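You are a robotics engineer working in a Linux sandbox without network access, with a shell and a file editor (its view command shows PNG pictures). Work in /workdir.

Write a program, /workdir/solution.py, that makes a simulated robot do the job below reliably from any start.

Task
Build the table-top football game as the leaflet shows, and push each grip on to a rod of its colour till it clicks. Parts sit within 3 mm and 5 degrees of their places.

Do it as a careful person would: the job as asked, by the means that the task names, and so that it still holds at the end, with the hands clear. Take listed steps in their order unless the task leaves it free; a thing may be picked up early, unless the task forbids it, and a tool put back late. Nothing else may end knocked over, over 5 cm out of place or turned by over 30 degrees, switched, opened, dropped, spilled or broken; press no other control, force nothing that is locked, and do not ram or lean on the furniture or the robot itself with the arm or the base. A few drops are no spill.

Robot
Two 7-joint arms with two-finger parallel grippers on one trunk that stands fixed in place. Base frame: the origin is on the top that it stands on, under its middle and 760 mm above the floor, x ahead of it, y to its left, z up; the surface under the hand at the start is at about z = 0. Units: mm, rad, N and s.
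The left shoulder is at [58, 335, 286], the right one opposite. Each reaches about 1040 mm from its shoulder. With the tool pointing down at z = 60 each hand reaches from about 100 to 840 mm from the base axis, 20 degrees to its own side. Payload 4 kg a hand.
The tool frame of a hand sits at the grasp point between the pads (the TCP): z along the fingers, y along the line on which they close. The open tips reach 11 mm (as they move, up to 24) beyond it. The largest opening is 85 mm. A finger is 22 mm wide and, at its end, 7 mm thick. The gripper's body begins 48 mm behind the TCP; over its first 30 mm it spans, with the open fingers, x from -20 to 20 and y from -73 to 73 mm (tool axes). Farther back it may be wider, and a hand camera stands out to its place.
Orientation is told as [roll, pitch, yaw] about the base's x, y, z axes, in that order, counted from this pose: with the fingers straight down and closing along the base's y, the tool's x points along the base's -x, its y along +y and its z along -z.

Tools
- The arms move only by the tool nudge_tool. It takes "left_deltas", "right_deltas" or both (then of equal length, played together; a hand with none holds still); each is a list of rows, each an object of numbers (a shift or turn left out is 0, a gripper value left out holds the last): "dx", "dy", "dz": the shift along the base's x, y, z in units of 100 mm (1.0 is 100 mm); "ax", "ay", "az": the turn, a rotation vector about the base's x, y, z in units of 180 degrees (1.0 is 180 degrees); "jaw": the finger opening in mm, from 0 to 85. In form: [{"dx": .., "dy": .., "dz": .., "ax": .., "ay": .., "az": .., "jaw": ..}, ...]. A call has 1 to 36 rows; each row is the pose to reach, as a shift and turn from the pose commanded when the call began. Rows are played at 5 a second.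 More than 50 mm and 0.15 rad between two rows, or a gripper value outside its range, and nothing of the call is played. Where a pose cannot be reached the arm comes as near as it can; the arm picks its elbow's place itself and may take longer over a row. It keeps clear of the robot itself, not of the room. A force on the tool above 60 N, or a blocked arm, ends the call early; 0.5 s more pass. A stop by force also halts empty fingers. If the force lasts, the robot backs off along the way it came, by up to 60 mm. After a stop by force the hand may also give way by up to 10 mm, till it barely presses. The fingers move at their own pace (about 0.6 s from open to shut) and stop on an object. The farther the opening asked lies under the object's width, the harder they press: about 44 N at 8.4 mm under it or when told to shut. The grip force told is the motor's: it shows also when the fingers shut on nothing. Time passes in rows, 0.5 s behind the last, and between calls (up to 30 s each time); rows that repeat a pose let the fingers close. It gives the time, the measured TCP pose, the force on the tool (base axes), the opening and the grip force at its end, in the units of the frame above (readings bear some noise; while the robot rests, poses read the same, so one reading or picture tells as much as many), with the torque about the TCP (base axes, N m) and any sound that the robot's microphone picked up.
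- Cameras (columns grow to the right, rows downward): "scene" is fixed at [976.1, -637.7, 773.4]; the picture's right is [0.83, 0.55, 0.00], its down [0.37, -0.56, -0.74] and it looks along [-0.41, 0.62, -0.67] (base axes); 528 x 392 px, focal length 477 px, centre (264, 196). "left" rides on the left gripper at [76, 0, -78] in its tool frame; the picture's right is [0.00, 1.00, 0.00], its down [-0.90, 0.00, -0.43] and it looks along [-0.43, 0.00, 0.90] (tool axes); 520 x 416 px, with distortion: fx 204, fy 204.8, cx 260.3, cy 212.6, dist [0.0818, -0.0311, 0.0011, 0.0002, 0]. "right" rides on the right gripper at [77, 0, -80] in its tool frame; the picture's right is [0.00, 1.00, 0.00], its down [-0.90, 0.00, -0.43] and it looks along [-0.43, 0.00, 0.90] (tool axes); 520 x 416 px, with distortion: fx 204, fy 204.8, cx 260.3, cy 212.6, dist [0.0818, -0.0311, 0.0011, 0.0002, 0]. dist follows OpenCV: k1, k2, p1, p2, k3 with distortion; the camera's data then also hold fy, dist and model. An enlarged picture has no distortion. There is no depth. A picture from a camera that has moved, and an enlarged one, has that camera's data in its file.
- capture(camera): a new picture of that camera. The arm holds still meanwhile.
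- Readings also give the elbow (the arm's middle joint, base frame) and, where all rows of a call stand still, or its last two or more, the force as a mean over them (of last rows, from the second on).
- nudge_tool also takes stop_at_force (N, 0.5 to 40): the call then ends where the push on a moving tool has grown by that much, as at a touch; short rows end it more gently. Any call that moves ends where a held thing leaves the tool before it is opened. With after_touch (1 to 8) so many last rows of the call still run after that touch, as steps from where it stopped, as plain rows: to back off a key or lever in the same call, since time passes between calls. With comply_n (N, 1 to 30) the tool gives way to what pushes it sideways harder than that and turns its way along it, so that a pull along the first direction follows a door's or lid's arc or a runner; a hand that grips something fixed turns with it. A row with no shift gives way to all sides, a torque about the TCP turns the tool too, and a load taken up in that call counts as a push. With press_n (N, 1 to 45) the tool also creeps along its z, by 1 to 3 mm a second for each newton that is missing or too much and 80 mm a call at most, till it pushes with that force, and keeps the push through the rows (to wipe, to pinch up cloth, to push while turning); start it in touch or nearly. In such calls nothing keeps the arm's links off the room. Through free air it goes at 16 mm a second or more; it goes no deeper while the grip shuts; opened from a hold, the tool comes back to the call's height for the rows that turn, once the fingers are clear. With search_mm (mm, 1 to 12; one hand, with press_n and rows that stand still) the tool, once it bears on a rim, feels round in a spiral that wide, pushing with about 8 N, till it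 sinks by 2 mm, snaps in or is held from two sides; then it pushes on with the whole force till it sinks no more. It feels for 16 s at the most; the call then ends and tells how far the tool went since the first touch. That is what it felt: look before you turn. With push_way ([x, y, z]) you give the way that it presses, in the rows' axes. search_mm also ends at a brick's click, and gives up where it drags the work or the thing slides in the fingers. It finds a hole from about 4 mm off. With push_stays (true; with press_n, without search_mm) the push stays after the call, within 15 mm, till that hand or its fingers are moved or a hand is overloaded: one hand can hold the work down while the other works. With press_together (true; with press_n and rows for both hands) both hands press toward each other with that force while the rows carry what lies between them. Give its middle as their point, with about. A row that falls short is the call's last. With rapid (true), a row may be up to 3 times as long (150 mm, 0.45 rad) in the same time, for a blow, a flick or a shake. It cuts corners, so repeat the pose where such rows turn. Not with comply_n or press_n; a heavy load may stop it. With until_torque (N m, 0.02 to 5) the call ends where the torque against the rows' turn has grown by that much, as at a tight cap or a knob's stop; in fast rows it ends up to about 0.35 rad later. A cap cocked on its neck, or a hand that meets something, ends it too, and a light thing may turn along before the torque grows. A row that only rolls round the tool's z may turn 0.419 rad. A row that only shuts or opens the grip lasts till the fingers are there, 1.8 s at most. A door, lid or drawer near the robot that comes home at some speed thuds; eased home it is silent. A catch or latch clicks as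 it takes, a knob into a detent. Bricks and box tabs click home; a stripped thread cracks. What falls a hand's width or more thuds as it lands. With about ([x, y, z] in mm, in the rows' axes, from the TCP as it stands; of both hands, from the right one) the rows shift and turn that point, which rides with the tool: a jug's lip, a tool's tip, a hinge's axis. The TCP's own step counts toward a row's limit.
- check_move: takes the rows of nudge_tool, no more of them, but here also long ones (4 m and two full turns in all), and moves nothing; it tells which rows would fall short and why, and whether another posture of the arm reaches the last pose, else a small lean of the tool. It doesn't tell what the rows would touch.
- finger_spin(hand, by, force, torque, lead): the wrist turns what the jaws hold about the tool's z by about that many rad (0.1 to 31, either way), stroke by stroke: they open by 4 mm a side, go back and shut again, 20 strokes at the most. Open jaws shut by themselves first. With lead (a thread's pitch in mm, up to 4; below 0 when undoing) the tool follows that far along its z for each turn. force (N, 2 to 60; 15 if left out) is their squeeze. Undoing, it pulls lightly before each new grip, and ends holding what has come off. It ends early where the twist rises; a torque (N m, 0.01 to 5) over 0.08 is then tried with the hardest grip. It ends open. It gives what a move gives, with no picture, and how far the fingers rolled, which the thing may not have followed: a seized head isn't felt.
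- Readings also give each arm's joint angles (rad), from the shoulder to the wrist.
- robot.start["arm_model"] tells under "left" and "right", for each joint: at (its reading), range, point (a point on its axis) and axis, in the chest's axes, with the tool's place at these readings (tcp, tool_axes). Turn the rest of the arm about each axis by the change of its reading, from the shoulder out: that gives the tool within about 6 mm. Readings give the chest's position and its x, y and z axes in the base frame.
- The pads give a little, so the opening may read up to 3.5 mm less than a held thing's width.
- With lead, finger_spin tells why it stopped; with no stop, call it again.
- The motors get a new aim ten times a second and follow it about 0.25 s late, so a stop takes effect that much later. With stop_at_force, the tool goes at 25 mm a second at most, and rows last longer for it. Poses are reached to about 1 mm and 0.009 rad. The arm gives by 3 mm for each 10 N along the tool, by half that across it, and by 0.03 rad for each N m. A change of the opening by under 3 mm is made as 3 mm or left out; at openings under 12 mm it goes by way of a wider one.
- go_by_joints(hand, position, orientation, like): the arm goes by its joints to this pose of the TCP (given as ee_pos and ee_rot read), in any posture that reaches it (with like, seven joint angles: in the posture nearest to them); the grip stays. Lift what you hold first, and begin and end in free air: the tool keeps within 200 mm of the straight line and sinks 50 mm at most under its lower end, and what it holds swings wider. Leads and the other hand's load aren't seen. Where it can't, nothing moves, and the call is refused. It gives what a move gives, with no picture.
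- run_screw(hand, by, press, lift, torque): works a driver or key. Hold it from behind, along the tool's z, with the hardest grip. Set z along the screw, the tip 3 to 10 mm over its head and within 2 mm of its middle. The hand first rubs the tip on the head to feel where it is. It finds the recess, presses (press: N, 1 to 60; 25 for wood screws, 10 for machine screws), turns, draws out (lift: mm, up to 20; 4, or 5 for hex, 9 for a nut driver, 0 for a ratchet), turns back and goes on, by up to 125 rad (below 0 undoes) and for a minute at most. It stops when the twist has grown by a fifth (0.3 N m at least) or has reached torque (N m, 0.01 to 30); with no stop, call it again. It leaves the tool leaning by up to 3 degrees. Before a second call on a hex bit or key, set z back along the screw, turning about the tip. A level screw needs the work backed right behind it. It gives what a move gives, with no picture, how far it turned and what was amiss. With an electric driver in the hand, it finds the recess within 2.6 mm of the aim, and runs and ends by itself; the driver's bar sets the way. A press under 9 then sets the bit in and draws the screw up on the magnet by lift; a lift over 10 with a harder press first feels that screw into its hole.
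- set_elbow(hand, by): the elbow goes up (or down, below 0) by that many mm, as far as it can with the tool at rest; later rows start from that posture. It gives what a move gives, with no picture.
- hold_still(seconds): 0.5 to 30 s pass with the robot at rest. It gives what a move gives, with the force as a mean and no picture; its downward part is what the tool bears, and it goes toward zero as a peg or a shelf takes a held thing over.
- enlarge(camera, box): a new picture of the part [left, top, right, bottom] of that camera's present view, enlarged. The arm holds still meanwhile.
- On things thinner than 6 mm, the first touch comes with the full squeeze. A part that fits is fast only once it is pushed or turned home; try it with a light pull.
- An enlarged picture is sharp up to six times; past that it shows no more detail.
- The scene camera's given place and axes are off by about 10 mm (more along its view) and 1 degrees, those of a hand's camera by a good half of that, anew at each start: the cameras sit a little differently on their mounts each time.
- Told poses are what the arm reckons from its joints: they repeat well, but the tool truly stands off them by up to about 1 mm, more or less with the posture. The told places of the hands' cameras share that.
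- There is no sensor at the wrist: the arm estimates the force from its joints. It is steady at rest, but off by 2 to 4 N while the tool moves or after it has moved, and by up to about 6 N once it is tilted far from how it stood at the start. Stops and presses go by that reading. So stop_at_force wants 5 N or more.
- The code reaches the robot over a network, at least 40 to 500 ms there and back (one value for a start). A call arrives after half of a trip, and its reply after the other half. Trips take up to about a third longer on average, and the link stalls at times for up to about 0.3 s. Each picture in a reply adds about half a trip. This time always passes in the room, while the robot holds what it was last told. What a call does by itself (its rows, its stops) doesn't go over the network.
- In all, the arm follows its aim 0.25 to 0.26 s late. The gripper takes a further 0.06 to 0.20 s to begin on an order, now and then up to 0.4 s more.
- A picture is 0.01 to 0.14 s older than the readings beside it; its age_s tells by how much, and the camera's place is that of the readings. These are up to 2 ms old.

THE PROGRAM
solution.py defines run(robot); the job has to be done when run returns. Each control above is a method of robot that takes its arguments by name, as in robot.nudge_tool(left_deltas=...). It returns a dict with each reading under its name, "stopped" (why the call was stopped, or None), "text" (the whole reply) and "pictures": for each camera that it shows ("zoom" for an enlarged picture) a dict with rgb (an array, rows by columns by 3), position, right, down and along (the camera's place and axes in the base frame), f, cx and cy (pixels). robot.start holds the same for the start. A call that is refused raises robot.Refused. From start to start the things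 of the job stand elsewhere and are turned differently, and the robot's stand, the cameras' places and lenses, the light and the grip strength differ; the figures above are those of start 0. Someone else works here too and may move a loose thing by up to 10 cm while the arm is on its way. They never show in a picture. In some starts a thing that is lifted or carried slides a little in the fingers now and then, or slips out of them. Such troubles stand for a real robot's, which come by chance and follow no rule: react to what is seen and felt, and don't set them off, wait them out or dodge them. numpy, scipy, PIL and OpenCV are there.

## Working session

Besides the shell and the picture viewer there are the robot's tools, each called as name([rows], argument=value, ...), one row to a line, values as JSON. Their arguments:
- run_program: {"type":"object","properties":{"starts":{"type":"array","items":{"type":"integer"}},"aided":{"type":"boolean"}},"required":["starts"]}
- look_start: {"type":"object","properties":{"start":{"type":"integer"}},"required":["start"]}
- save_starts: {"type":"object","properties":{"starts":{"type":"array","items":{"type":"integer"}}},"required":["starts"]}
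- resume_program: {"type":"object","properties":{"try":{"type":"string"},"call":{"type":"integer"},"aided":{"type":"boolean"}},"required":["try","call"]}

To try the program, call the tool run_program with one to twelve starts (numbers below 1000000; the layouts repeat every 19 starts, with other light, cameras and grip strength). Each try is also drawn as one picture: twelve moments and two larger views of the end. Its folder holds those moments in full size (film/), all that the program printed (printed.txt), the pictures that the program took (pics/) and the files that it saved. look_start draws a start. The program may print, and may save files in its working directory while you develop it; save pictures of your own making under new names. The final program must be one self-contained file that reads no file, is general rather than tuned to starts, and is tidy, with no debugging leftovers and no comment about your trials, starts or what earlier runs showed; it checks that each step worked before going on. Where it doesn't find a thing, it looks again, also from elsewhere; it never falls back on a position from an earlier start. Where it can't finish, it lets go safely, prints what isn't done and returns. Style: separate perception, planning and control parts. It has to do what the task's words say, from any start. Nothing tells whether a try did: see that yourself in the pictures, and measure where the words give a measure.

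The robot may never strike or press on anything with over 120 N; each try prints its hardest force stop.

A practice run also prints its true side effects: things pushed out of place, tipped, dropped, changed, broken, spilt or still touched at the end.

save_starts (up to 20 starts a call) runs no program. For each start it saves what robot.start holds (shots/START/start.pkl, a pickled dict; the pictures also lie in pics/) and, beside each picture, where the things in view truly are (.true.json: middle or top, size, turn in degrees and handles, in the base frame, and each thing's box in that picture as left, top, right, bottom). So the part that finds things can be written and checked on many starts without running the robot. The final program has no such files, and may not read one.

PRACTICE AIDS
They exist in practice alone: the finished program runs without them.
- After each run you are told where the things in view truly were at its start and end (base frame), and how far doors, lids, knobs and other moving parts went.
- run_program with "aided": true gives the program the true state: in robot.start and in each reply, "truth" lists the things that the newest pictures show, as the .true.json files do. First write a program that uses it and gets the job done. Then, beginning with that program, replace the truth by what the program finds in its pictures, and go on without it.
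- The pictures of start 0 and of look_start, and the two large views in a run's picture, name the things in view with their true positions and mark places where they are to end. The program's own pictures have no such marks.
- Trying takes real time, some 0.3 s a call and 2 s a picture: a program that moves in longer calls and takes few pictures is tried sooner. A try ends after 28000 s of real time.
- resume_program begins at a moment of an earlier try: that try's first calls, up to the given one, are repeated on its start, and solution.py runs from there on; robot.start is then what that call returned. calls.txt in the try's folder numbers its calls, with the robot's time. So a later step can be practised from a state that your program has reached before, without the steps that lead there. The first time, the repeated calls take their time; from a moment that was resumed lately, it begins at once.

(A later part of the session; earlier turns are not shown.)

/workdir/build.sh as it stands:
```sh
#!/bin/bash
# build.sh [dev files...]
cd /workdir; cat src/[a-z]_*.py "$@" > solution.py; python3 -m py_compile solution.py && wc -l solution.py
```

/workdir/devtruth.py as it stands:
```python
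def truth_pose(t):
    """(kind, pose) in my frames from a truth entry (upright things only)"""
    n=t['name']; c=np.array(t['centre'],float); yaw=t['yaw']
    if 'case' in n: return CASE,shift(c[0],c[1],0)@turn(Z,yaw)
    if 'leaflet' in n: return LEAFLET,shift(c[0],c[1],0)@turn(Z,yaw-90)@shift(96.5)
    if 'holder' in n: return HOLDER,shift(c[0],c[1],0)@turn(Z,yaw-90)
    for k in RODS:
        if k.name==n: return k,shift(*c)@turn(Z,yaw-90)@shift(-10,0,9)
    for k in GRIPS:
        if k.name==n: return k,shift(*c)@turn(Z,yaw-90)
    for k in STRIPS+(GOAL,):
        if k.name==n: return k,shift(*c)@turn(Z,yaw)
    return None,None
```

```bash
cd /workdir && grep -B7 -A8 "lower False" runs/029_start50/log.txt | cut -c1-170; echo ------; grep -B7 -A8 "lower False" runs/029_start51/log.txt | cut -c1-170; echo -----; grep -B6 -A6 "While" runs/029_start53/log.txt | cut -c1-200; grep -h "^   \[" runs/029*/log.txt | grep -v "snap\|click" | cut -c1-170 | head -40
```

```text
== fitting the red end bar call 248 t 516
  250 best_from    red end bar      s0.84 v1.00 d[ 1.2 -1.4 -0.4 -0.   0.   0.1] err(-0.9 -1.1 -0.5|-0.4)
  250 best_from    red end bar      s0.83 v1.00 d[ 1.2 -1.3 -0.4 -0.   0.   0.1] err(-0.9 -1.1 -0.5|-0.4)
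  took right cost 2.3 lean 24 open +14 width 16.0 to [ 395. -419.   72.]
  256 check_case   case             s0.98 v0.69 d[-0.4 -0.   0.3 -0.  -0.  -0. ] err(0.6 -0.8 0.0|-0.0)
  258 check_load   red end bar      s0.94 v0.83 d[-2.2  0.1 -4.2  0.  -3.7 -0.1] err(-1.4 1.2 -2.1|-0.3 tilt 4)
  261 check_load   red end bar      s0.92 v0.84 d[0.1 0.  0.4 0.  0.4 0. ] err(-1.4 0.2 -1.7|-0.0)
  lower False [ 0.48  0.11 27.91] [ 0.7  1.3 -1.2]
  265 check_case   case             s0.98 v0.57 d[-0.4 -0.2  0.2 -0.   0.   0. ] err(0.3 -1.1 0.3|-0.0)
  267 check_load   red end bar      s0.93 v0.84 d[-0.1 -0.  -0.   0.   0.  -0. ] err(-1.6 1.4 -1.6|-0.0 tilt 1)
  270 check_load   red end bar      s0.94 v0.83 d[ 0.1  0.1  0.5  0.1  0.7 -0. ] err(-1.9 0.7 -1.6|0.4)
  lower False [ 0.26 -0.18 27.76] [ 0.4  1.6 -1.1]
  274 check_case   case             s0.98 v0.68 d[ 0.7  0.4 -0.1  0.1 -0.   0. ] err(1.0 -0.6 0.2|-0.0)
  276 check_load   red end bar      s0.93 v0.83 d[ 0.3  0.   0.2 -0.  -0.1  0. ] err(-1.3 1.2 -1.1|-0.0 tilt 1)
  279 check_load   red end bar      s0.94 v0.82 d[ 0.1  0.1  0.3  0.1  0.3 -0. ] err(-1.1 1.3 -1.4|0.4)
  lower True [-0.7   0.57 -0.85] [-0.3  0.8  0.9]
  284 sits         red end bar      s0.75 v0.88 d[ 0.6 -0.2 -0.5  0.  -0.   0. ] err(0.4 -0.1 -0.3|0.0)
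== pushing a grip on to the red defence rod call 284 t 586
  288 best_from    red grip         s0.89 v1.00 d[-0.5  0.2 -0.3  0.  -0.  -0.2] err(-1.2 0.9 0.1|-0.2)
  288 best_from    red grip         s0.82 v1.00 d[-0.5  0.2 -0.3  0.  -0.  -0.2] err(-1.2 0.9 0.1|-0.3)
------
== fitting the blue end bar call 237 t 535
  239 best_from    blue end bar     s0.70 v1.00 d[-1.3 -0.9 -0.5  0.   0.  -0. ] err(-1.0 0.3 -0.7|-0.5)
  239 best_from    blue end bar     s0.69 v1.00 d[-1.3 -0.9 -0.5  0.   0.  -0. ] err(-0.9 0.3 -0.6|-0.5)
  took right cost 2.4 lean 24 open +14 width 16.0 to [ 570. -400.   72.]
  244 check_case   case             s0.98 v0.66 d[-0.5  0.2 -0.1  0.1 -0.   0. ] err(1.7 0.2 -0.2|0.5)
  246 check_load   blue end bar     s0.51 v0.81 d[-0.4  0.3  0.6  0.   0.1  0.2] err(-1.2 -1.2 -1.1|0.5)
  249 check_load   blue end bar     s0.57 v0.82 d[ 0.1 -0.   0.1  0.   0.   0. ] err(-1.0 -1.3 -1.1|0.5)
  lower False [-0.47 -1.25 27.64] [-2.1  2.7  0.3]
  253 check_case   case             s0.98 v0.65 d[ 0.  -0.1 -0.2  0.   0.  -0. ] err(1.7 0.1 -0.4|0.5)
  255 check_load   blue end bar     s0.54 v0.81 d[-0.1  0.1 -0.1 -0.  -0.  -0.1] err(-0.8 -0.4 -0.8|-0.4 tilt 1)
  258 check_load   blue end bar     s0.55 v0.81 d[ 0.1  0.   0.2 -0.   0.1 -0. ] err(-0.9 -0.7 -0.2|-0.4 tilt 1)
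  lower True [-0.91 -0.33 -0.27] [-2.   0.4  0.8]
  263 sits         blue end bar     s0.76 v0.88 d[ 0.3 -0.1  0.1 -0.   0.   0.1] err(-0.3 -0.9 -0.3|-0.4)
== fitting the red end bar call 263 t 589
  265 best_from    red end bar      s0.88 v1.00 d[-0.2 -1.1 -0.3  0.  -0.   0. ] err(-0.8 0.5 -0.2|-0.3)
  265 best_from    red end bar      s0.88 v1.00 d[-0.2 -1.1 -0.3  0.  -0.   0. ] err(-0.8 0.5 -0.2|-0.3)
-----
== fitting the goal call 97 t 229
   99 best_from    goal             s0.85 v1.00 d[ 0.6 -0.5  0.2 -0.  -0.3  0.1] err(0.9 -0.9 -0.2|0.4)
   99 best_from    goal             s0.84 v1.00 d[ 0.6 -0.5  0.2  0.  -0.3  0.1] err(0.9 -0.9 -0.2|0.4)
   99 best_from    goal             s0.56 v1.00 d[-0.7  0.5  0.1  0.   0.2  0. ] err(1.0 -0.9 -0.3|-179.6)
   99 best_from    goal             s0.56 v1.00 d[-0.7  0.5  0.1  0.   0.2  0. ] err(1.0 -0.9 -0.3|-179.6)
   [100 nudge_tool] stopped in row 18 (right hand): the force on the tool changed by as much as was asked; the commanded pose now lies on the row's line, as far along as the tool got | stopped in row 
While fitting the goal: the fingers did not get hold of the goal.
  109 refind_case  case             s0.99 v1.00 d[ 0.2 -0.8 -0.1 -0.   0.1  1. ] err(0.8 -0.8 -0.1|-0.0)
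  stock leaflet(2.5 1.4 0.0|-0.0) reddefe(-0.3 -0.6 -0.0|-0.2) redatta(0.7 3.0 -0.0|0.1) bluedef(-0.4 -0.3 -0.1|-0.1) blueatt(-0.6 0.3 -0.1|-0.1) rodhold(0.2 3.0 0.0|0.1) goal(-0.2 -0.5 -0.3|-0.7) goa
  stock siderai(1.2 0.3 -0.0|-0.1)
   [169] stray goal views 6 s0.71 at [647. -57.  21.] up [0. 0. 1.] true [(646.0, -58.0, 21.0, 0)] 20s
== fitting the goal call 169 t 386
  171 best_from    goal             s0.82 v1.00 d[-0.5 -0.2  0.2 -0.  -0.2  0. ] err(0.6 -0.4 -0.3|-0.4)
   [2 nudge_tool] None | left hand out of reach, approached as far as the arm can: row 4 (row 4: joint 6 at its end (1 is at the shoulder); short by 7.0 mm and 0.0 rad)
   [3 nudge_tool] None | left hand out of reach, approached as far as the arm can: row 2 (row 2: joint 6 at its end (1 is at the shoulder); short by 4.0 mm and 0.0 rad)
   [100 nudge_tool] stopped in row 18 (right hand): the force on the tool changed by as much as was asked; the commanded pose now lies on the row's line, as far along as 
   [169] stray goal views 6 s0.71 at [647. -57.  21.] up [0. 0. 1.] true [(646.0, -58.0, 21.0, 0)] 20s
```

View /workdir/runs/029_start61/film.png

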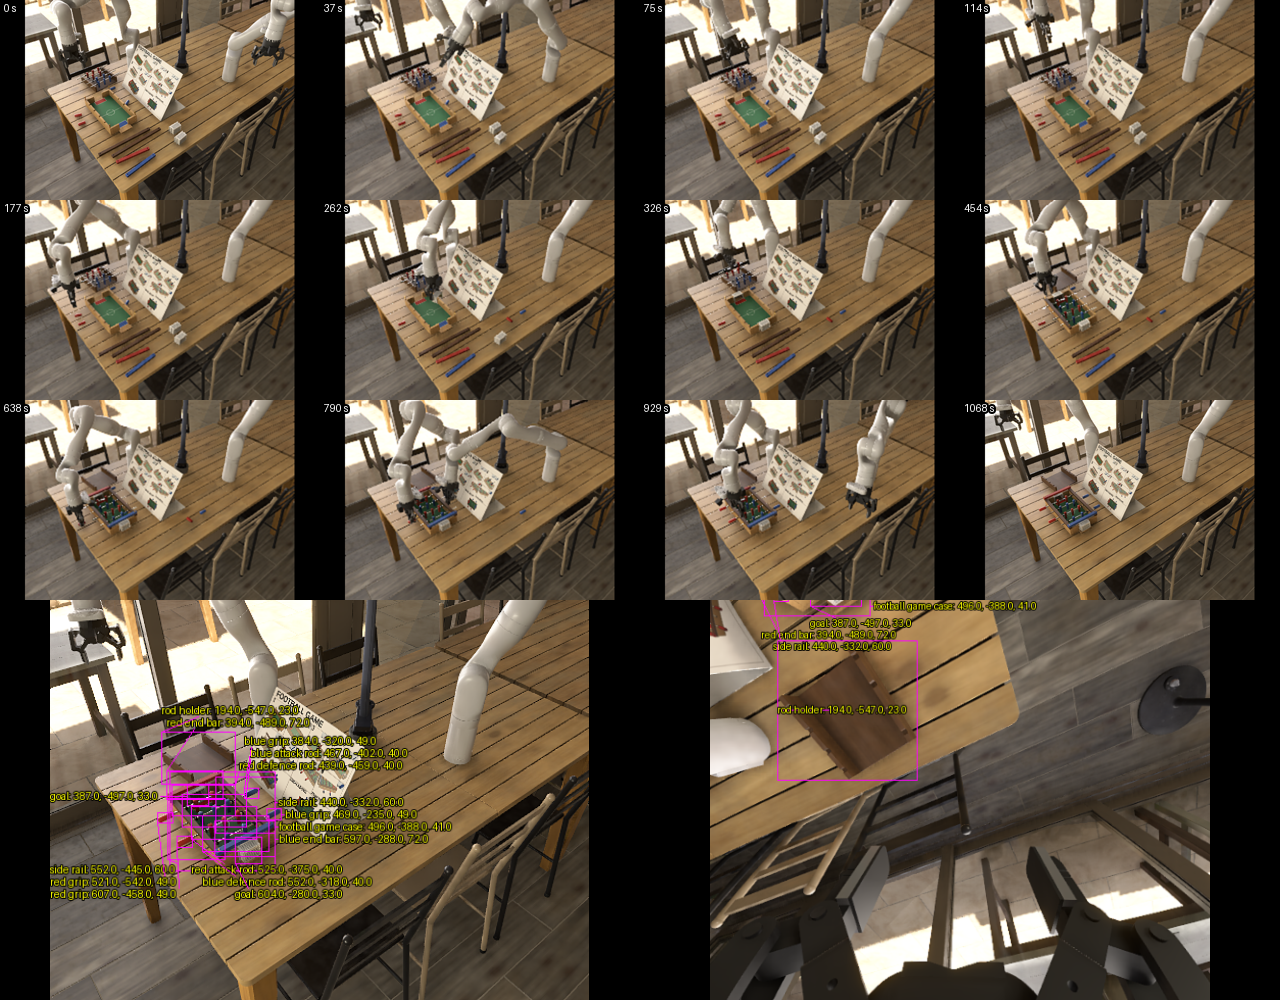

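```bash
cd /workdir && cp -r src bak/src_g && ./build.sh devtruth.py dev_rec.py dev_chaos.py
```

```text
2498 solution.py
```

run_program(starts=[39,44,47], aided=true)

```text
start 39: the program ran to its end; ended at 4767 s after 1892 calls; force stops 0; side effects: none; picture: runs/030_start39/film.png
truly, at the start (base frame, mm): football game case middle [475.0, 25.0, 41.0], turned 90.0 degrees; red defence rod middle [468.0, -305.0, 34.0], turned 91.0 degrees; blue attack rod middle [446.0, -215.0, 34.0], turned -89.0 degrees; red attack rod middle [468.0, -350.0, 34.0], turned 91.0 degrees; blue defence rod middle [447.0, -260.0, 34.0], turned -89.0 degrees; goal middle [369.0, 360.0, 21.0], turned 93.0 degrees; side rail middle [460.0, 253.0, 6.0], turned -177.0 degrees; red end bar middle [634.0, 90.0, 6.0], turned -107.0 degrees; goal middle [259.0, 367.0, 21.0], turned 66.0 degrees; side rail middle [508.0, 304.0, 6.0], turned -177.0 degrees; blue end bar middle [568.0, 365.0, 6.0], turned -168.0 degrees; red grip middle [644.0, -64.0, 8.0], turned 98.0 degrees; blue grip middle [344.0, -80.0, 8.0], turned -77.0 degrees; red grip middle [647.0, -198.0, 8.0], turned 117.0 degrees; blue grip middle [338.0, -119.0, 8.0], turned -87.0 degrees; rod holder middle [457.0, -282.0, 23.0], turned 91.0 degrees
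truly, at the end (base frame, mm): football game case middle [475.0, 25.0, 41.0], turned 90.0 degrees; red defence rod middle [477.0, -76.0, 60.0], turned -75.0 degrees; blue attack rod middle [465.0, -5.0, 40.0], turned -90.0 degrees; red attack rod middle [464.0, 55.0, 40.0], turned -90.0 degrees; blue defence rod middle [464.0, 115.0, 40.0], turned -90.0 degrees; goal middle [475.0, -128.0, 33.0], turned -90.0 degrees; side rail middle [400.0, 25.0, 65.0], turned 92.0 degrees; red end bar middle [475.0, -118.0, 79.0], turned -180.0 degrees; goal middle [475.0, 179.0, 33.0], turned 90.0 degrees; side rail middle [555.0, 25.0, 62.0], turned -90.0 degrees; blue end bar middle [474.0, 168.0, 72.0], turned -180.0 degrees; red grip middle [656.0, -22.0, 8.0], turned 179.0 degrees; blue grip middle [326.0, -175.0, 9.0], turned -180.0 degrees; red grip middle [647.0, -198.0, 8.0], turned 117.0 degrees; blue grip middle [338.0, -119.0, 8.0], turned -87.0 degrees
ide rail cannot be got out from where it lies.
While making room round the case: the side rail cannot be got out from where it lies.
While making room round the case: the side rail cannot be got out from where it lies.
  lower False [-0.11  0.14 12.12] [-0.5  0.3 -2. ]
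  lower False [ 1.1   0.2  28.79] [-0.2  0.  -0.9]
While fitting the red end bar: CHAOS drop at [534.   8. 166.].
  lower False [ 0.22  0.56 28.24] [-1.5  0.3 -1.6]
  lower False [-0.16  0.1  28.53] [-1.6  1.1 -0.7]
  lower False [ 0.63 -0.14 27.74] [-0.1  1.6 -1.4]
  lower False [ 0.13 -0.25 28.04] [-0.6  0.1 -0.9]
While fitting the red end bar: the red end bar does not go down into its place.
  lower False [ 0.94  0.23 28.32] [-0.4  0.6 -2.2]
  lower False [ 0.26  0.56 27.13] [-0.6  1.6 -1.5]
  lower False [ 0.32  0.8  27.74] [-0.8  0.3 -0.8]
  lower False [-0.21  0.31 27.92] [ 0.   0.8 -0.7]
While fitting the red end bar: the red end bar does not go down into its place.
While fitting the red end bar: the fingers did not get hold of the red end bar.
  lower False [-0.04 -0.07 28.02] [-0.5  0.5 -1.5]
  lower False [ 0.33 -0.54 27.56] [-0.6  0.1 -0.1]
  lower False [ 0.   -0.49 28.42] [-1.   0.9 -0.8]
  lower False [ 0.68  0.23 28.07] [-1.3  0.4 -1.6]
While fitting the red end bar: the red end bar does not go down into its place.
  lower False [ 0.52  0.03 27.83] [-0.2  0.8 -1. ]
  lower False [-0.1  -1.51 29.04] [ 0.2  0.1 -1.1]
  lower False [ 0.14  0.07 27.94] [-0.3 -0.5 -1.6]
  lower False [ 0.99 -0.48 27.67] [-1.   0.6 -1.8]
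While fitting the red end bar: the red end bar does not go down into its place.
  lower False [ 0.2  -0.98 27.82] [-1.7  0.   0.1]
  lower False [ 1.18 -0.72 27.87] [-1.   0.6 -1.8]
  lower False [ 0.87 -0.79 27.1 ] [-0.3  0.2 -1.4]
While pushing a grip on to the red defence rod: the red defence rod is not in its notches.
While pushing a grip on to the red defence rod: the red defence rod is not in its notches.
While pushing a grip on to the red defence rod: the red defence rod is not in its notches.
While pushing a grip on to the red defence rod: the red defence rod is not in its notches.
While pushing a grip on to the red defence rod: the red defence rod is not in its notches.
While pushing a grip on to the red defence rod: the red defence rod is not in its notches.
While pushing a grip on to the red defence rod: the red defence rod is not in its notches.
Not done: pushing a grip on to the red defence rod; pushing a grip on to the red attack ro
calls 1892 cpu 716

start 44: the program ran to its end; ended at 3427 s after 1319 calls; force stops 0; side effects: none; picture: runs/030_start44/film.png
truly, at the start (base frame, mm): football game case middle [575.0, 25.0, 41.0], turned 90.0 degrees; red defence rod middle [475.0, -333.0, 34.0], turned 85.0 degrees; blue attack rod middle [463.0, -241.0, 34.0], turned -95.0 degrees; red attack rod middle [471.0, -378.0, 34.0], turned 85.0 degrees; blue defence rod middle [459.0, -286.0, 34.0], turned -95.0 degrees; goal middle [484.0, 351.0, 21.0], turned 106.0 degrees; side rail middle [747.0, 113.0, 6.0], turned -98.0 degrees; red end bar middle [675.0, 379.0, 6.0], turned 179.0 degrees; goal middle [376.0, 362.0, 21.0], turned 106.0 degrees; side rail middle [484.0, 286.0, 6.0], turned 177.0 degrees; blue end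 bar middle [664.0, 445.0, 6.0], turned 170.0 degrees; red grip middle [733.0, -92.0, 8.0], turned 61.0 degrees; blue grip middle [421.0, -43.0, 8.0], turned -63.0 degrees; red grip middle [706.0, -203.0, 8.0], turned 60.0 degrees; blue grip middle [425.0, -101.0, 8.0], turned -64.0 degrees; football game leaflet middle [271.0, 25.0, 133.0], turned 90.0 degrees
truly, at the end (base frame, mm): football game case middle [575.0, 25.0, 41.0], turned 90.0 degrees; red defence rod middle [586.0, -65.0, 40.0], turned 90.0 degrees; blue attack rod middle [565.0, -4.0, 40.0], turned -90.0 degrees; red attack rod middle [587.0, 55.0, 40.0], turned 90.0 degrees; blue defence rod middle [565.0, 115.0, 40.0], turned -90.0 degrees; goal middle [576.0, -128.0, 33.0], turned -89.0 degrees; side rail middle [495.0, 26.0, 60.0], turned 90.0 degrees; red end bar middle [576.0, -117.0, 72.0], turned -180.0 degrees; goal middle [576.0, 178.0, 33.0], turned 90.0 degrees; side rail middle [656.0, 25.0, 60.0], turned -90.0 degrees; blue end bar middle [575.0, 168.0, 72.0], turned 180.0 degrees; blue grip middle [421.0, -43.0, 8.0], turned -63.0 degrees; red grip middle [703.0, -64.0, 49.0], turned 90.0 degrees; blue grip middle [425.0, -101.0, 8.0], turned -64.0 degrees
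While fitting the red defence rod: CHAOS drop at [ 582. -136.  170.].
While fitting the red defence rod: no hand can get the red defence rod from where it lies.
While fitting the red defence rod: no hand can get the red defence rod from where it lies.
While fitting the red attack rod: CHAOS drop at [585.  61. 158.].
While fitting the blue attack rod: CHAOS drop at [542. -98. 170.].
While fitting the side rail: the fingers did not get hold of the side rail.
  lower False [ 0.22  0.25 40.19] [-1.  -0.2 -1.8]
While fitting the side rail: CHAOS drop at [704.  24. 147.].
While fitting the blue end bar: CHAOS drop at [592. 120. 174.].
While pushing a grip on to the red defence rod: CHAOS drop at [494. 145. 137.].
While pushing a grip on to the red attack rod: no hand can get the red grip from where it 
While pushing a grip on to the red attack rod: no hand can get the red grip from where it 
While pushing a grip on to the red attack rod: no hand can get the red grip from where it 
While pushing a grip on to the red attack rod: no hand can get the red grip from where it 
While pushing a grip on to the red attack rod: no hand can get the red grip from where it 
While pushing a grip on to the red attack rod: no hand can get the red grip from where it 
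While pushing a grip on to the red attack rod: no hand can get the red grip from where it 
Not done: pushing a grip on to the red attack rod; pushing a grip on to the blue defence r
calls 1319 cpu 780

start 47: the program ran to its end; ended at 3025 s after 1131 calls; force stops 0; side effects: none; picture: runs/030_start47/film.png
truly, at the start (base frame, mm): football game case middle [475.0, 25.0, 41.0], turned 90.0 degrees; red defence rod middle [423.0, -317.0, 34.0], turned 89.0 degrees; blue attack rod middle [404.0, -227.0, 34.0], turned -91.0 degrees; red attack rod middle [422.0, -362.0, 34.0], turned 89.0 degrees; blue defence rod middle [403.0, -272.0, 34.0], turned -91.0 degrees; goal middle [270.0, 366.0, 21.0], turned 94.0 degrees; side rail middle [519.0, 252.0, 6.0], turned 180.0 degrees; red end bar middle [546.0, 366.0, 6.0], turned 179.0 degrees; goal middle [318.0, 425.0, 21.0], turned 93.0 degrees; side rail middle [430.0, 311.0, 6.0], turned -178.0 degrees; blue end bar middle [564.0, 420.0, 6.0], turned -168.0 degrees; red grip middle [620.0, -112.0, 8.0], turned 104.0 degrees; blue grip middle [340.0, -158.0, 8.0], turned -74.0 degrees; red grip middle [604.0, -187.0, 8.0], turned 110.0 degrees; blue grip middle [346.0, -99.0, 8.0], turned -89.0 degrees; rod holder middle [413.0, -295.0, 23.0], turned 89.0 degrees
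truly, at the end (base frame, mm): football game case middle [475.0, 24.0, 41.0], turned 90.0 degrees; red defence rod middle [423.0, -317.0, 34.0], turned 89.0 degrees; blue attack rod middle [404.0, -227.0, 34.0], turned -91.0 degrees; red attack rod middle [422.0, -362.0, 34.0], turned 89.0 degrees; blue defence rod middle [403.0, -272.0, 34.0], turned -91.0 degrees; goal middle [476.0, -129.0, 33.0], turned -90.0 degrees; side rail middle [475.0, 251.0, 6.0], turned 180.0 degrees; red end bar middle [546.0, 366.0, 6.0], turned 179.0 degrees; goal middle [225.0, -325.0, 17.0], turned -82.0 degrees; side rail middle [430.0, 311.0, 6.0], turned -178.0 degrees; blue end bar middle [564.0, 420.0, 6.0], turned -168.0 degrees; red grip middle [620.0, -112.0, 8.0], turned 104.0 degrees; blue grip middle [340.0, -158.0, 8.0], turned -74.0 degrees; red grip middle [604.0, -187.0, 8.0], turned 110.0 degrees; blue grip middle [346.0, -99.0, 8.0], turned -89.0 degrees
While fitting the goal: CHAOS drop at [472.  31. 151.].
While gathering fallen parts: the goal did not stay where it was put.
While fitting the goal: the fingers did not get hold of the goal.
While fitting the goal: the part is not to be found.
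While fitting the goal: the fingers did not get hold of the goal.
While fitting the goal: the part is not to be found.
While gathering fallen parts: the goal did not stay where it was put.
While fitting the goal: the part is not to be found.
While fitting the goal: the part is not to be found.
While fitting the goal: the part is not to be found.
Not done: fitting the goal; fitting the red defence rod; fitting the red attack rod; fitti
calls 1131 cpu 833
```

```bash
cd /workdir; for d in runs/0{14,15,16,17,18,19,20,21,22,23,24,25,26,27,28,29}_start*; do [ -f $d/printed.txt ] && { c=$(grep -c CHAOS $d/printed.txt); echo "$d chaos=$c $(grep -v CHAOS $d/printed.txt | grep -h '^While' | sed 's/While //; s/fitting the //; s/pushing a grip on to the/grip/' | cut -c1-70 | uniq | head -3 | tr '\n' '|') $(tail -2 $d/printed.txt | grep -o 'built\|Not done')"; }; done | cut -c1-260; grep -h "left the\|leaves\|slip\|thud" runs/0[12]*/log.txt | cut -c1-160 | sed 's/\[[0-9]* /[/' | sort | uniq -c | sort -rn | head -20
```

```text
runs/014_start0 chaos=0  
runs/015_start0 chaos=0  
runs/016_start0 chaos=0  
runs/017_start0 chaos=0 making room round the case: not found: rod holder.| Not done
runs/018_start0 chaos=0 goal: the fingers did not get hold of the goal.|red attack rod: no hand can bring the red attack rod to its place.|grip blue defence rod: the blue grip is not where it was.| Not done
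runs/019_start1 chaos=0 goal: the case is not where it was.| Not done
runs/019_start2 chaos=0 goal: the fingers did not get hold of the goal.|grip red defence rod: the case is not where it was.| Not done
runs/019_start3 chaos=0 goal: the case is not where it was.|grip red defence rod: the case is not where it was.| Not done
runs/019_start5 chaos=0 grip red defence rod: the left hand has no clear way to [ 547. -114.  |grip red defence rod: the right hand has no clear way to [ 671. -199. | Not done
runs/020_start1 chaos=0 grip blue attack rod: the right hand did not get to [578.  -4. 157.]: | built
runs/020_start12 chaos=0 side rail: the side rail is not where it was.|grip red defence rod: the red grip keeps changing its place.|grip red defence rod: the case is not where it was.| Not done
runs/020_start6 chaos=0  built
runs/020_start8 chaos=0 making room round the case: not found: blue grip.|making room round the case: not found: side rail.|red attack rod: no hand can bring the red attack rod to its place.| Not done
runs/021_start11 chaos=0  built
runs/021_start12 chaos=0 side rail: the side rail does not sit in the fingers as it should.| built
runs/021_start13 chaos=0 side rail: the right hand did not get to [ 527. -203.  215.]: stopped |side rail: the part is not to be found.| Not done
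runs/021_start15 chaos=0 side rail: the fingers did not get hold of the side rail.|blue end bar: the case is not where it was.|grip blue defence rod: no hand can bring the blue grip to its place.| Not done
runs/021_start16 chaos=0 red end bar: the fingers did not get hold of the red end bar.|grip red defence rod: the fingers did not get hold of the red grip.| built
runs/021_start4 chaos=0 goal: the right hand did not get to [ 469. -417.  153.]: stopped in ro|goal: the case is not where it was.| Not done
runs/021_start5 chaos=0 grip blue defence rod: the blue grip does not sit in the fingers as it|grip blue defence rod: the blue defence rod is not in its notches.| Not done
runs/021_start8 chaos=0 goal: the fingers did not get hold of the goal.|goal: the goal does not sit in the fingers as it should.|blue end bar: the left hand did not get to [524.  88. 182.]: stopped i| built
runs/022_start0 chaos=0  
runs/023_start10 chaos=0 side rail: the fingers did not get hold of the side rail.| built
runs/023_start14 chaos=0  built
runs/023_start17 chaos=0 goal: the fingers did not get hold of the goal.|goal: the goal is not where it was.| Not done
runs/023_start9 chaos=0 side rail: the left hand did not get to [356.  45. 215.]: stopped in r|side rail: the fingers did not get hold of the side rail.| built
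runs/024_start0 chaos=1 goal: the part is not to be found.| Not done
runs/024_start17 chaos=4 side rail: the part is not to be found.|gathering fallen parts: a part cannot be got the right way up.|side rail: the fingers did not get hold of the side rail.| Not done
runs/024_start18 chaos=1 goal: the part is not to be found.| Not done
runs/025_start21 chaos=0  built
runs/025_start22 chaos=0  built
runs/025_start23 chaos=0 making room round the case: the right hand has no clear way to [ 216. |looking over the table: the right hand has no clear way to [ 216. -768| Not done
runs/025_start24 chaos=0  built
runs/025_start26 chaos=0  built
runs/025_start32 chaos=0  built
runs/025_start34 chaos=0 blue end bar: the left hand did not get to [ 594. -285.  125.]: out of|blue end bar: the left hand did not get to [ 595. -285.  125.]: out of|grip blue attack rod: the left hand has no clear way to [ 396. -| built
runs/026_start19 chaos=0 goal: the fingers did not get hold of the goal.| built
runs/026_start31 chaos=0 blue end bar: the fingers did not get hold of the blue end bar.| built
runs/026_start42 chaos=0 goal: the fingers did not get hold of the goal.|blue end bar: the left hand has no clear way to [569. -19. 118.].|grip red defence rod: the left arm was stopped: stopped (left hand): t| Not done
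runs/027_start19 chaos=0  built
runs/027_start42 chaos=0 blue end bar: the left hand has no clear way to [220. 767. 380.].|looking over the table: the left hand has no clear way to [220. 767. 3| Not done
runs/028_start42 chaos=0  
runs/029_start50 chaos=0  built
runs/029_start51 chaos=0  built
runs/029_start53 chaos=0 goal: the fingers did not get hold of the goal.| built
runs/029_start61 chaos=0  built
      2    [nudge_tool] None | heard: thud
      1 While fitting the side rail: the right hand did not get to [527. -203.  215.]: stopped in row 6 (right hand): the held thing left the tool; the commanded pose 
      1 While fitting the side rail: the left hand did not get to [356.  45. 215.]: stopped in row 8 (left hand): the held thing left the tool; the commanded pose is no
      1 While fitting the goal: the right hand did not get to [469. -417.  153.]: stopped in row 4 (right hand): the held thing left the tool; the commanded pose is no
      1 While fitting the blue end bar: the left hand did not get to [524.  88. 182.]: stopped in row 6 (left hand): the held thing left the tool; the commanded pose is
      1    [nudge_tool] stopped in row 8 (left hand): the held thing left the tool; the commanded pose is now the measured one | stopped in row 8 (left hand): the h
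      1    [nudge_tool] stopped in row 6 (right hand): the held thing left the tool; the commanded pose is now the measured one | heard: thud / stopped in row 6 (ri
      1    [nudge_tool] stopped in row 6 (left hand): the held thing left the tool; the commanded pose is now the measured one | stopped in row 6 (left hand): the h
      1    [nudge_tool] stopped in row 5 (right hand): the held thing left the tool; the commanded pose is now the measured one | stops so far: 1 / stopped in row 5
      1    [nudge_tool] stopped in row 4 (right hand): the held thing left the tool; the commanded pose is now the measured one | heard: thud / stopped in row 4 (rig
      1    [nudge_tool] stopped in row 14 (right hand): the held thing left the tool; the commanded pose is now the measured one | stopped in row 14 (right hand): t
```

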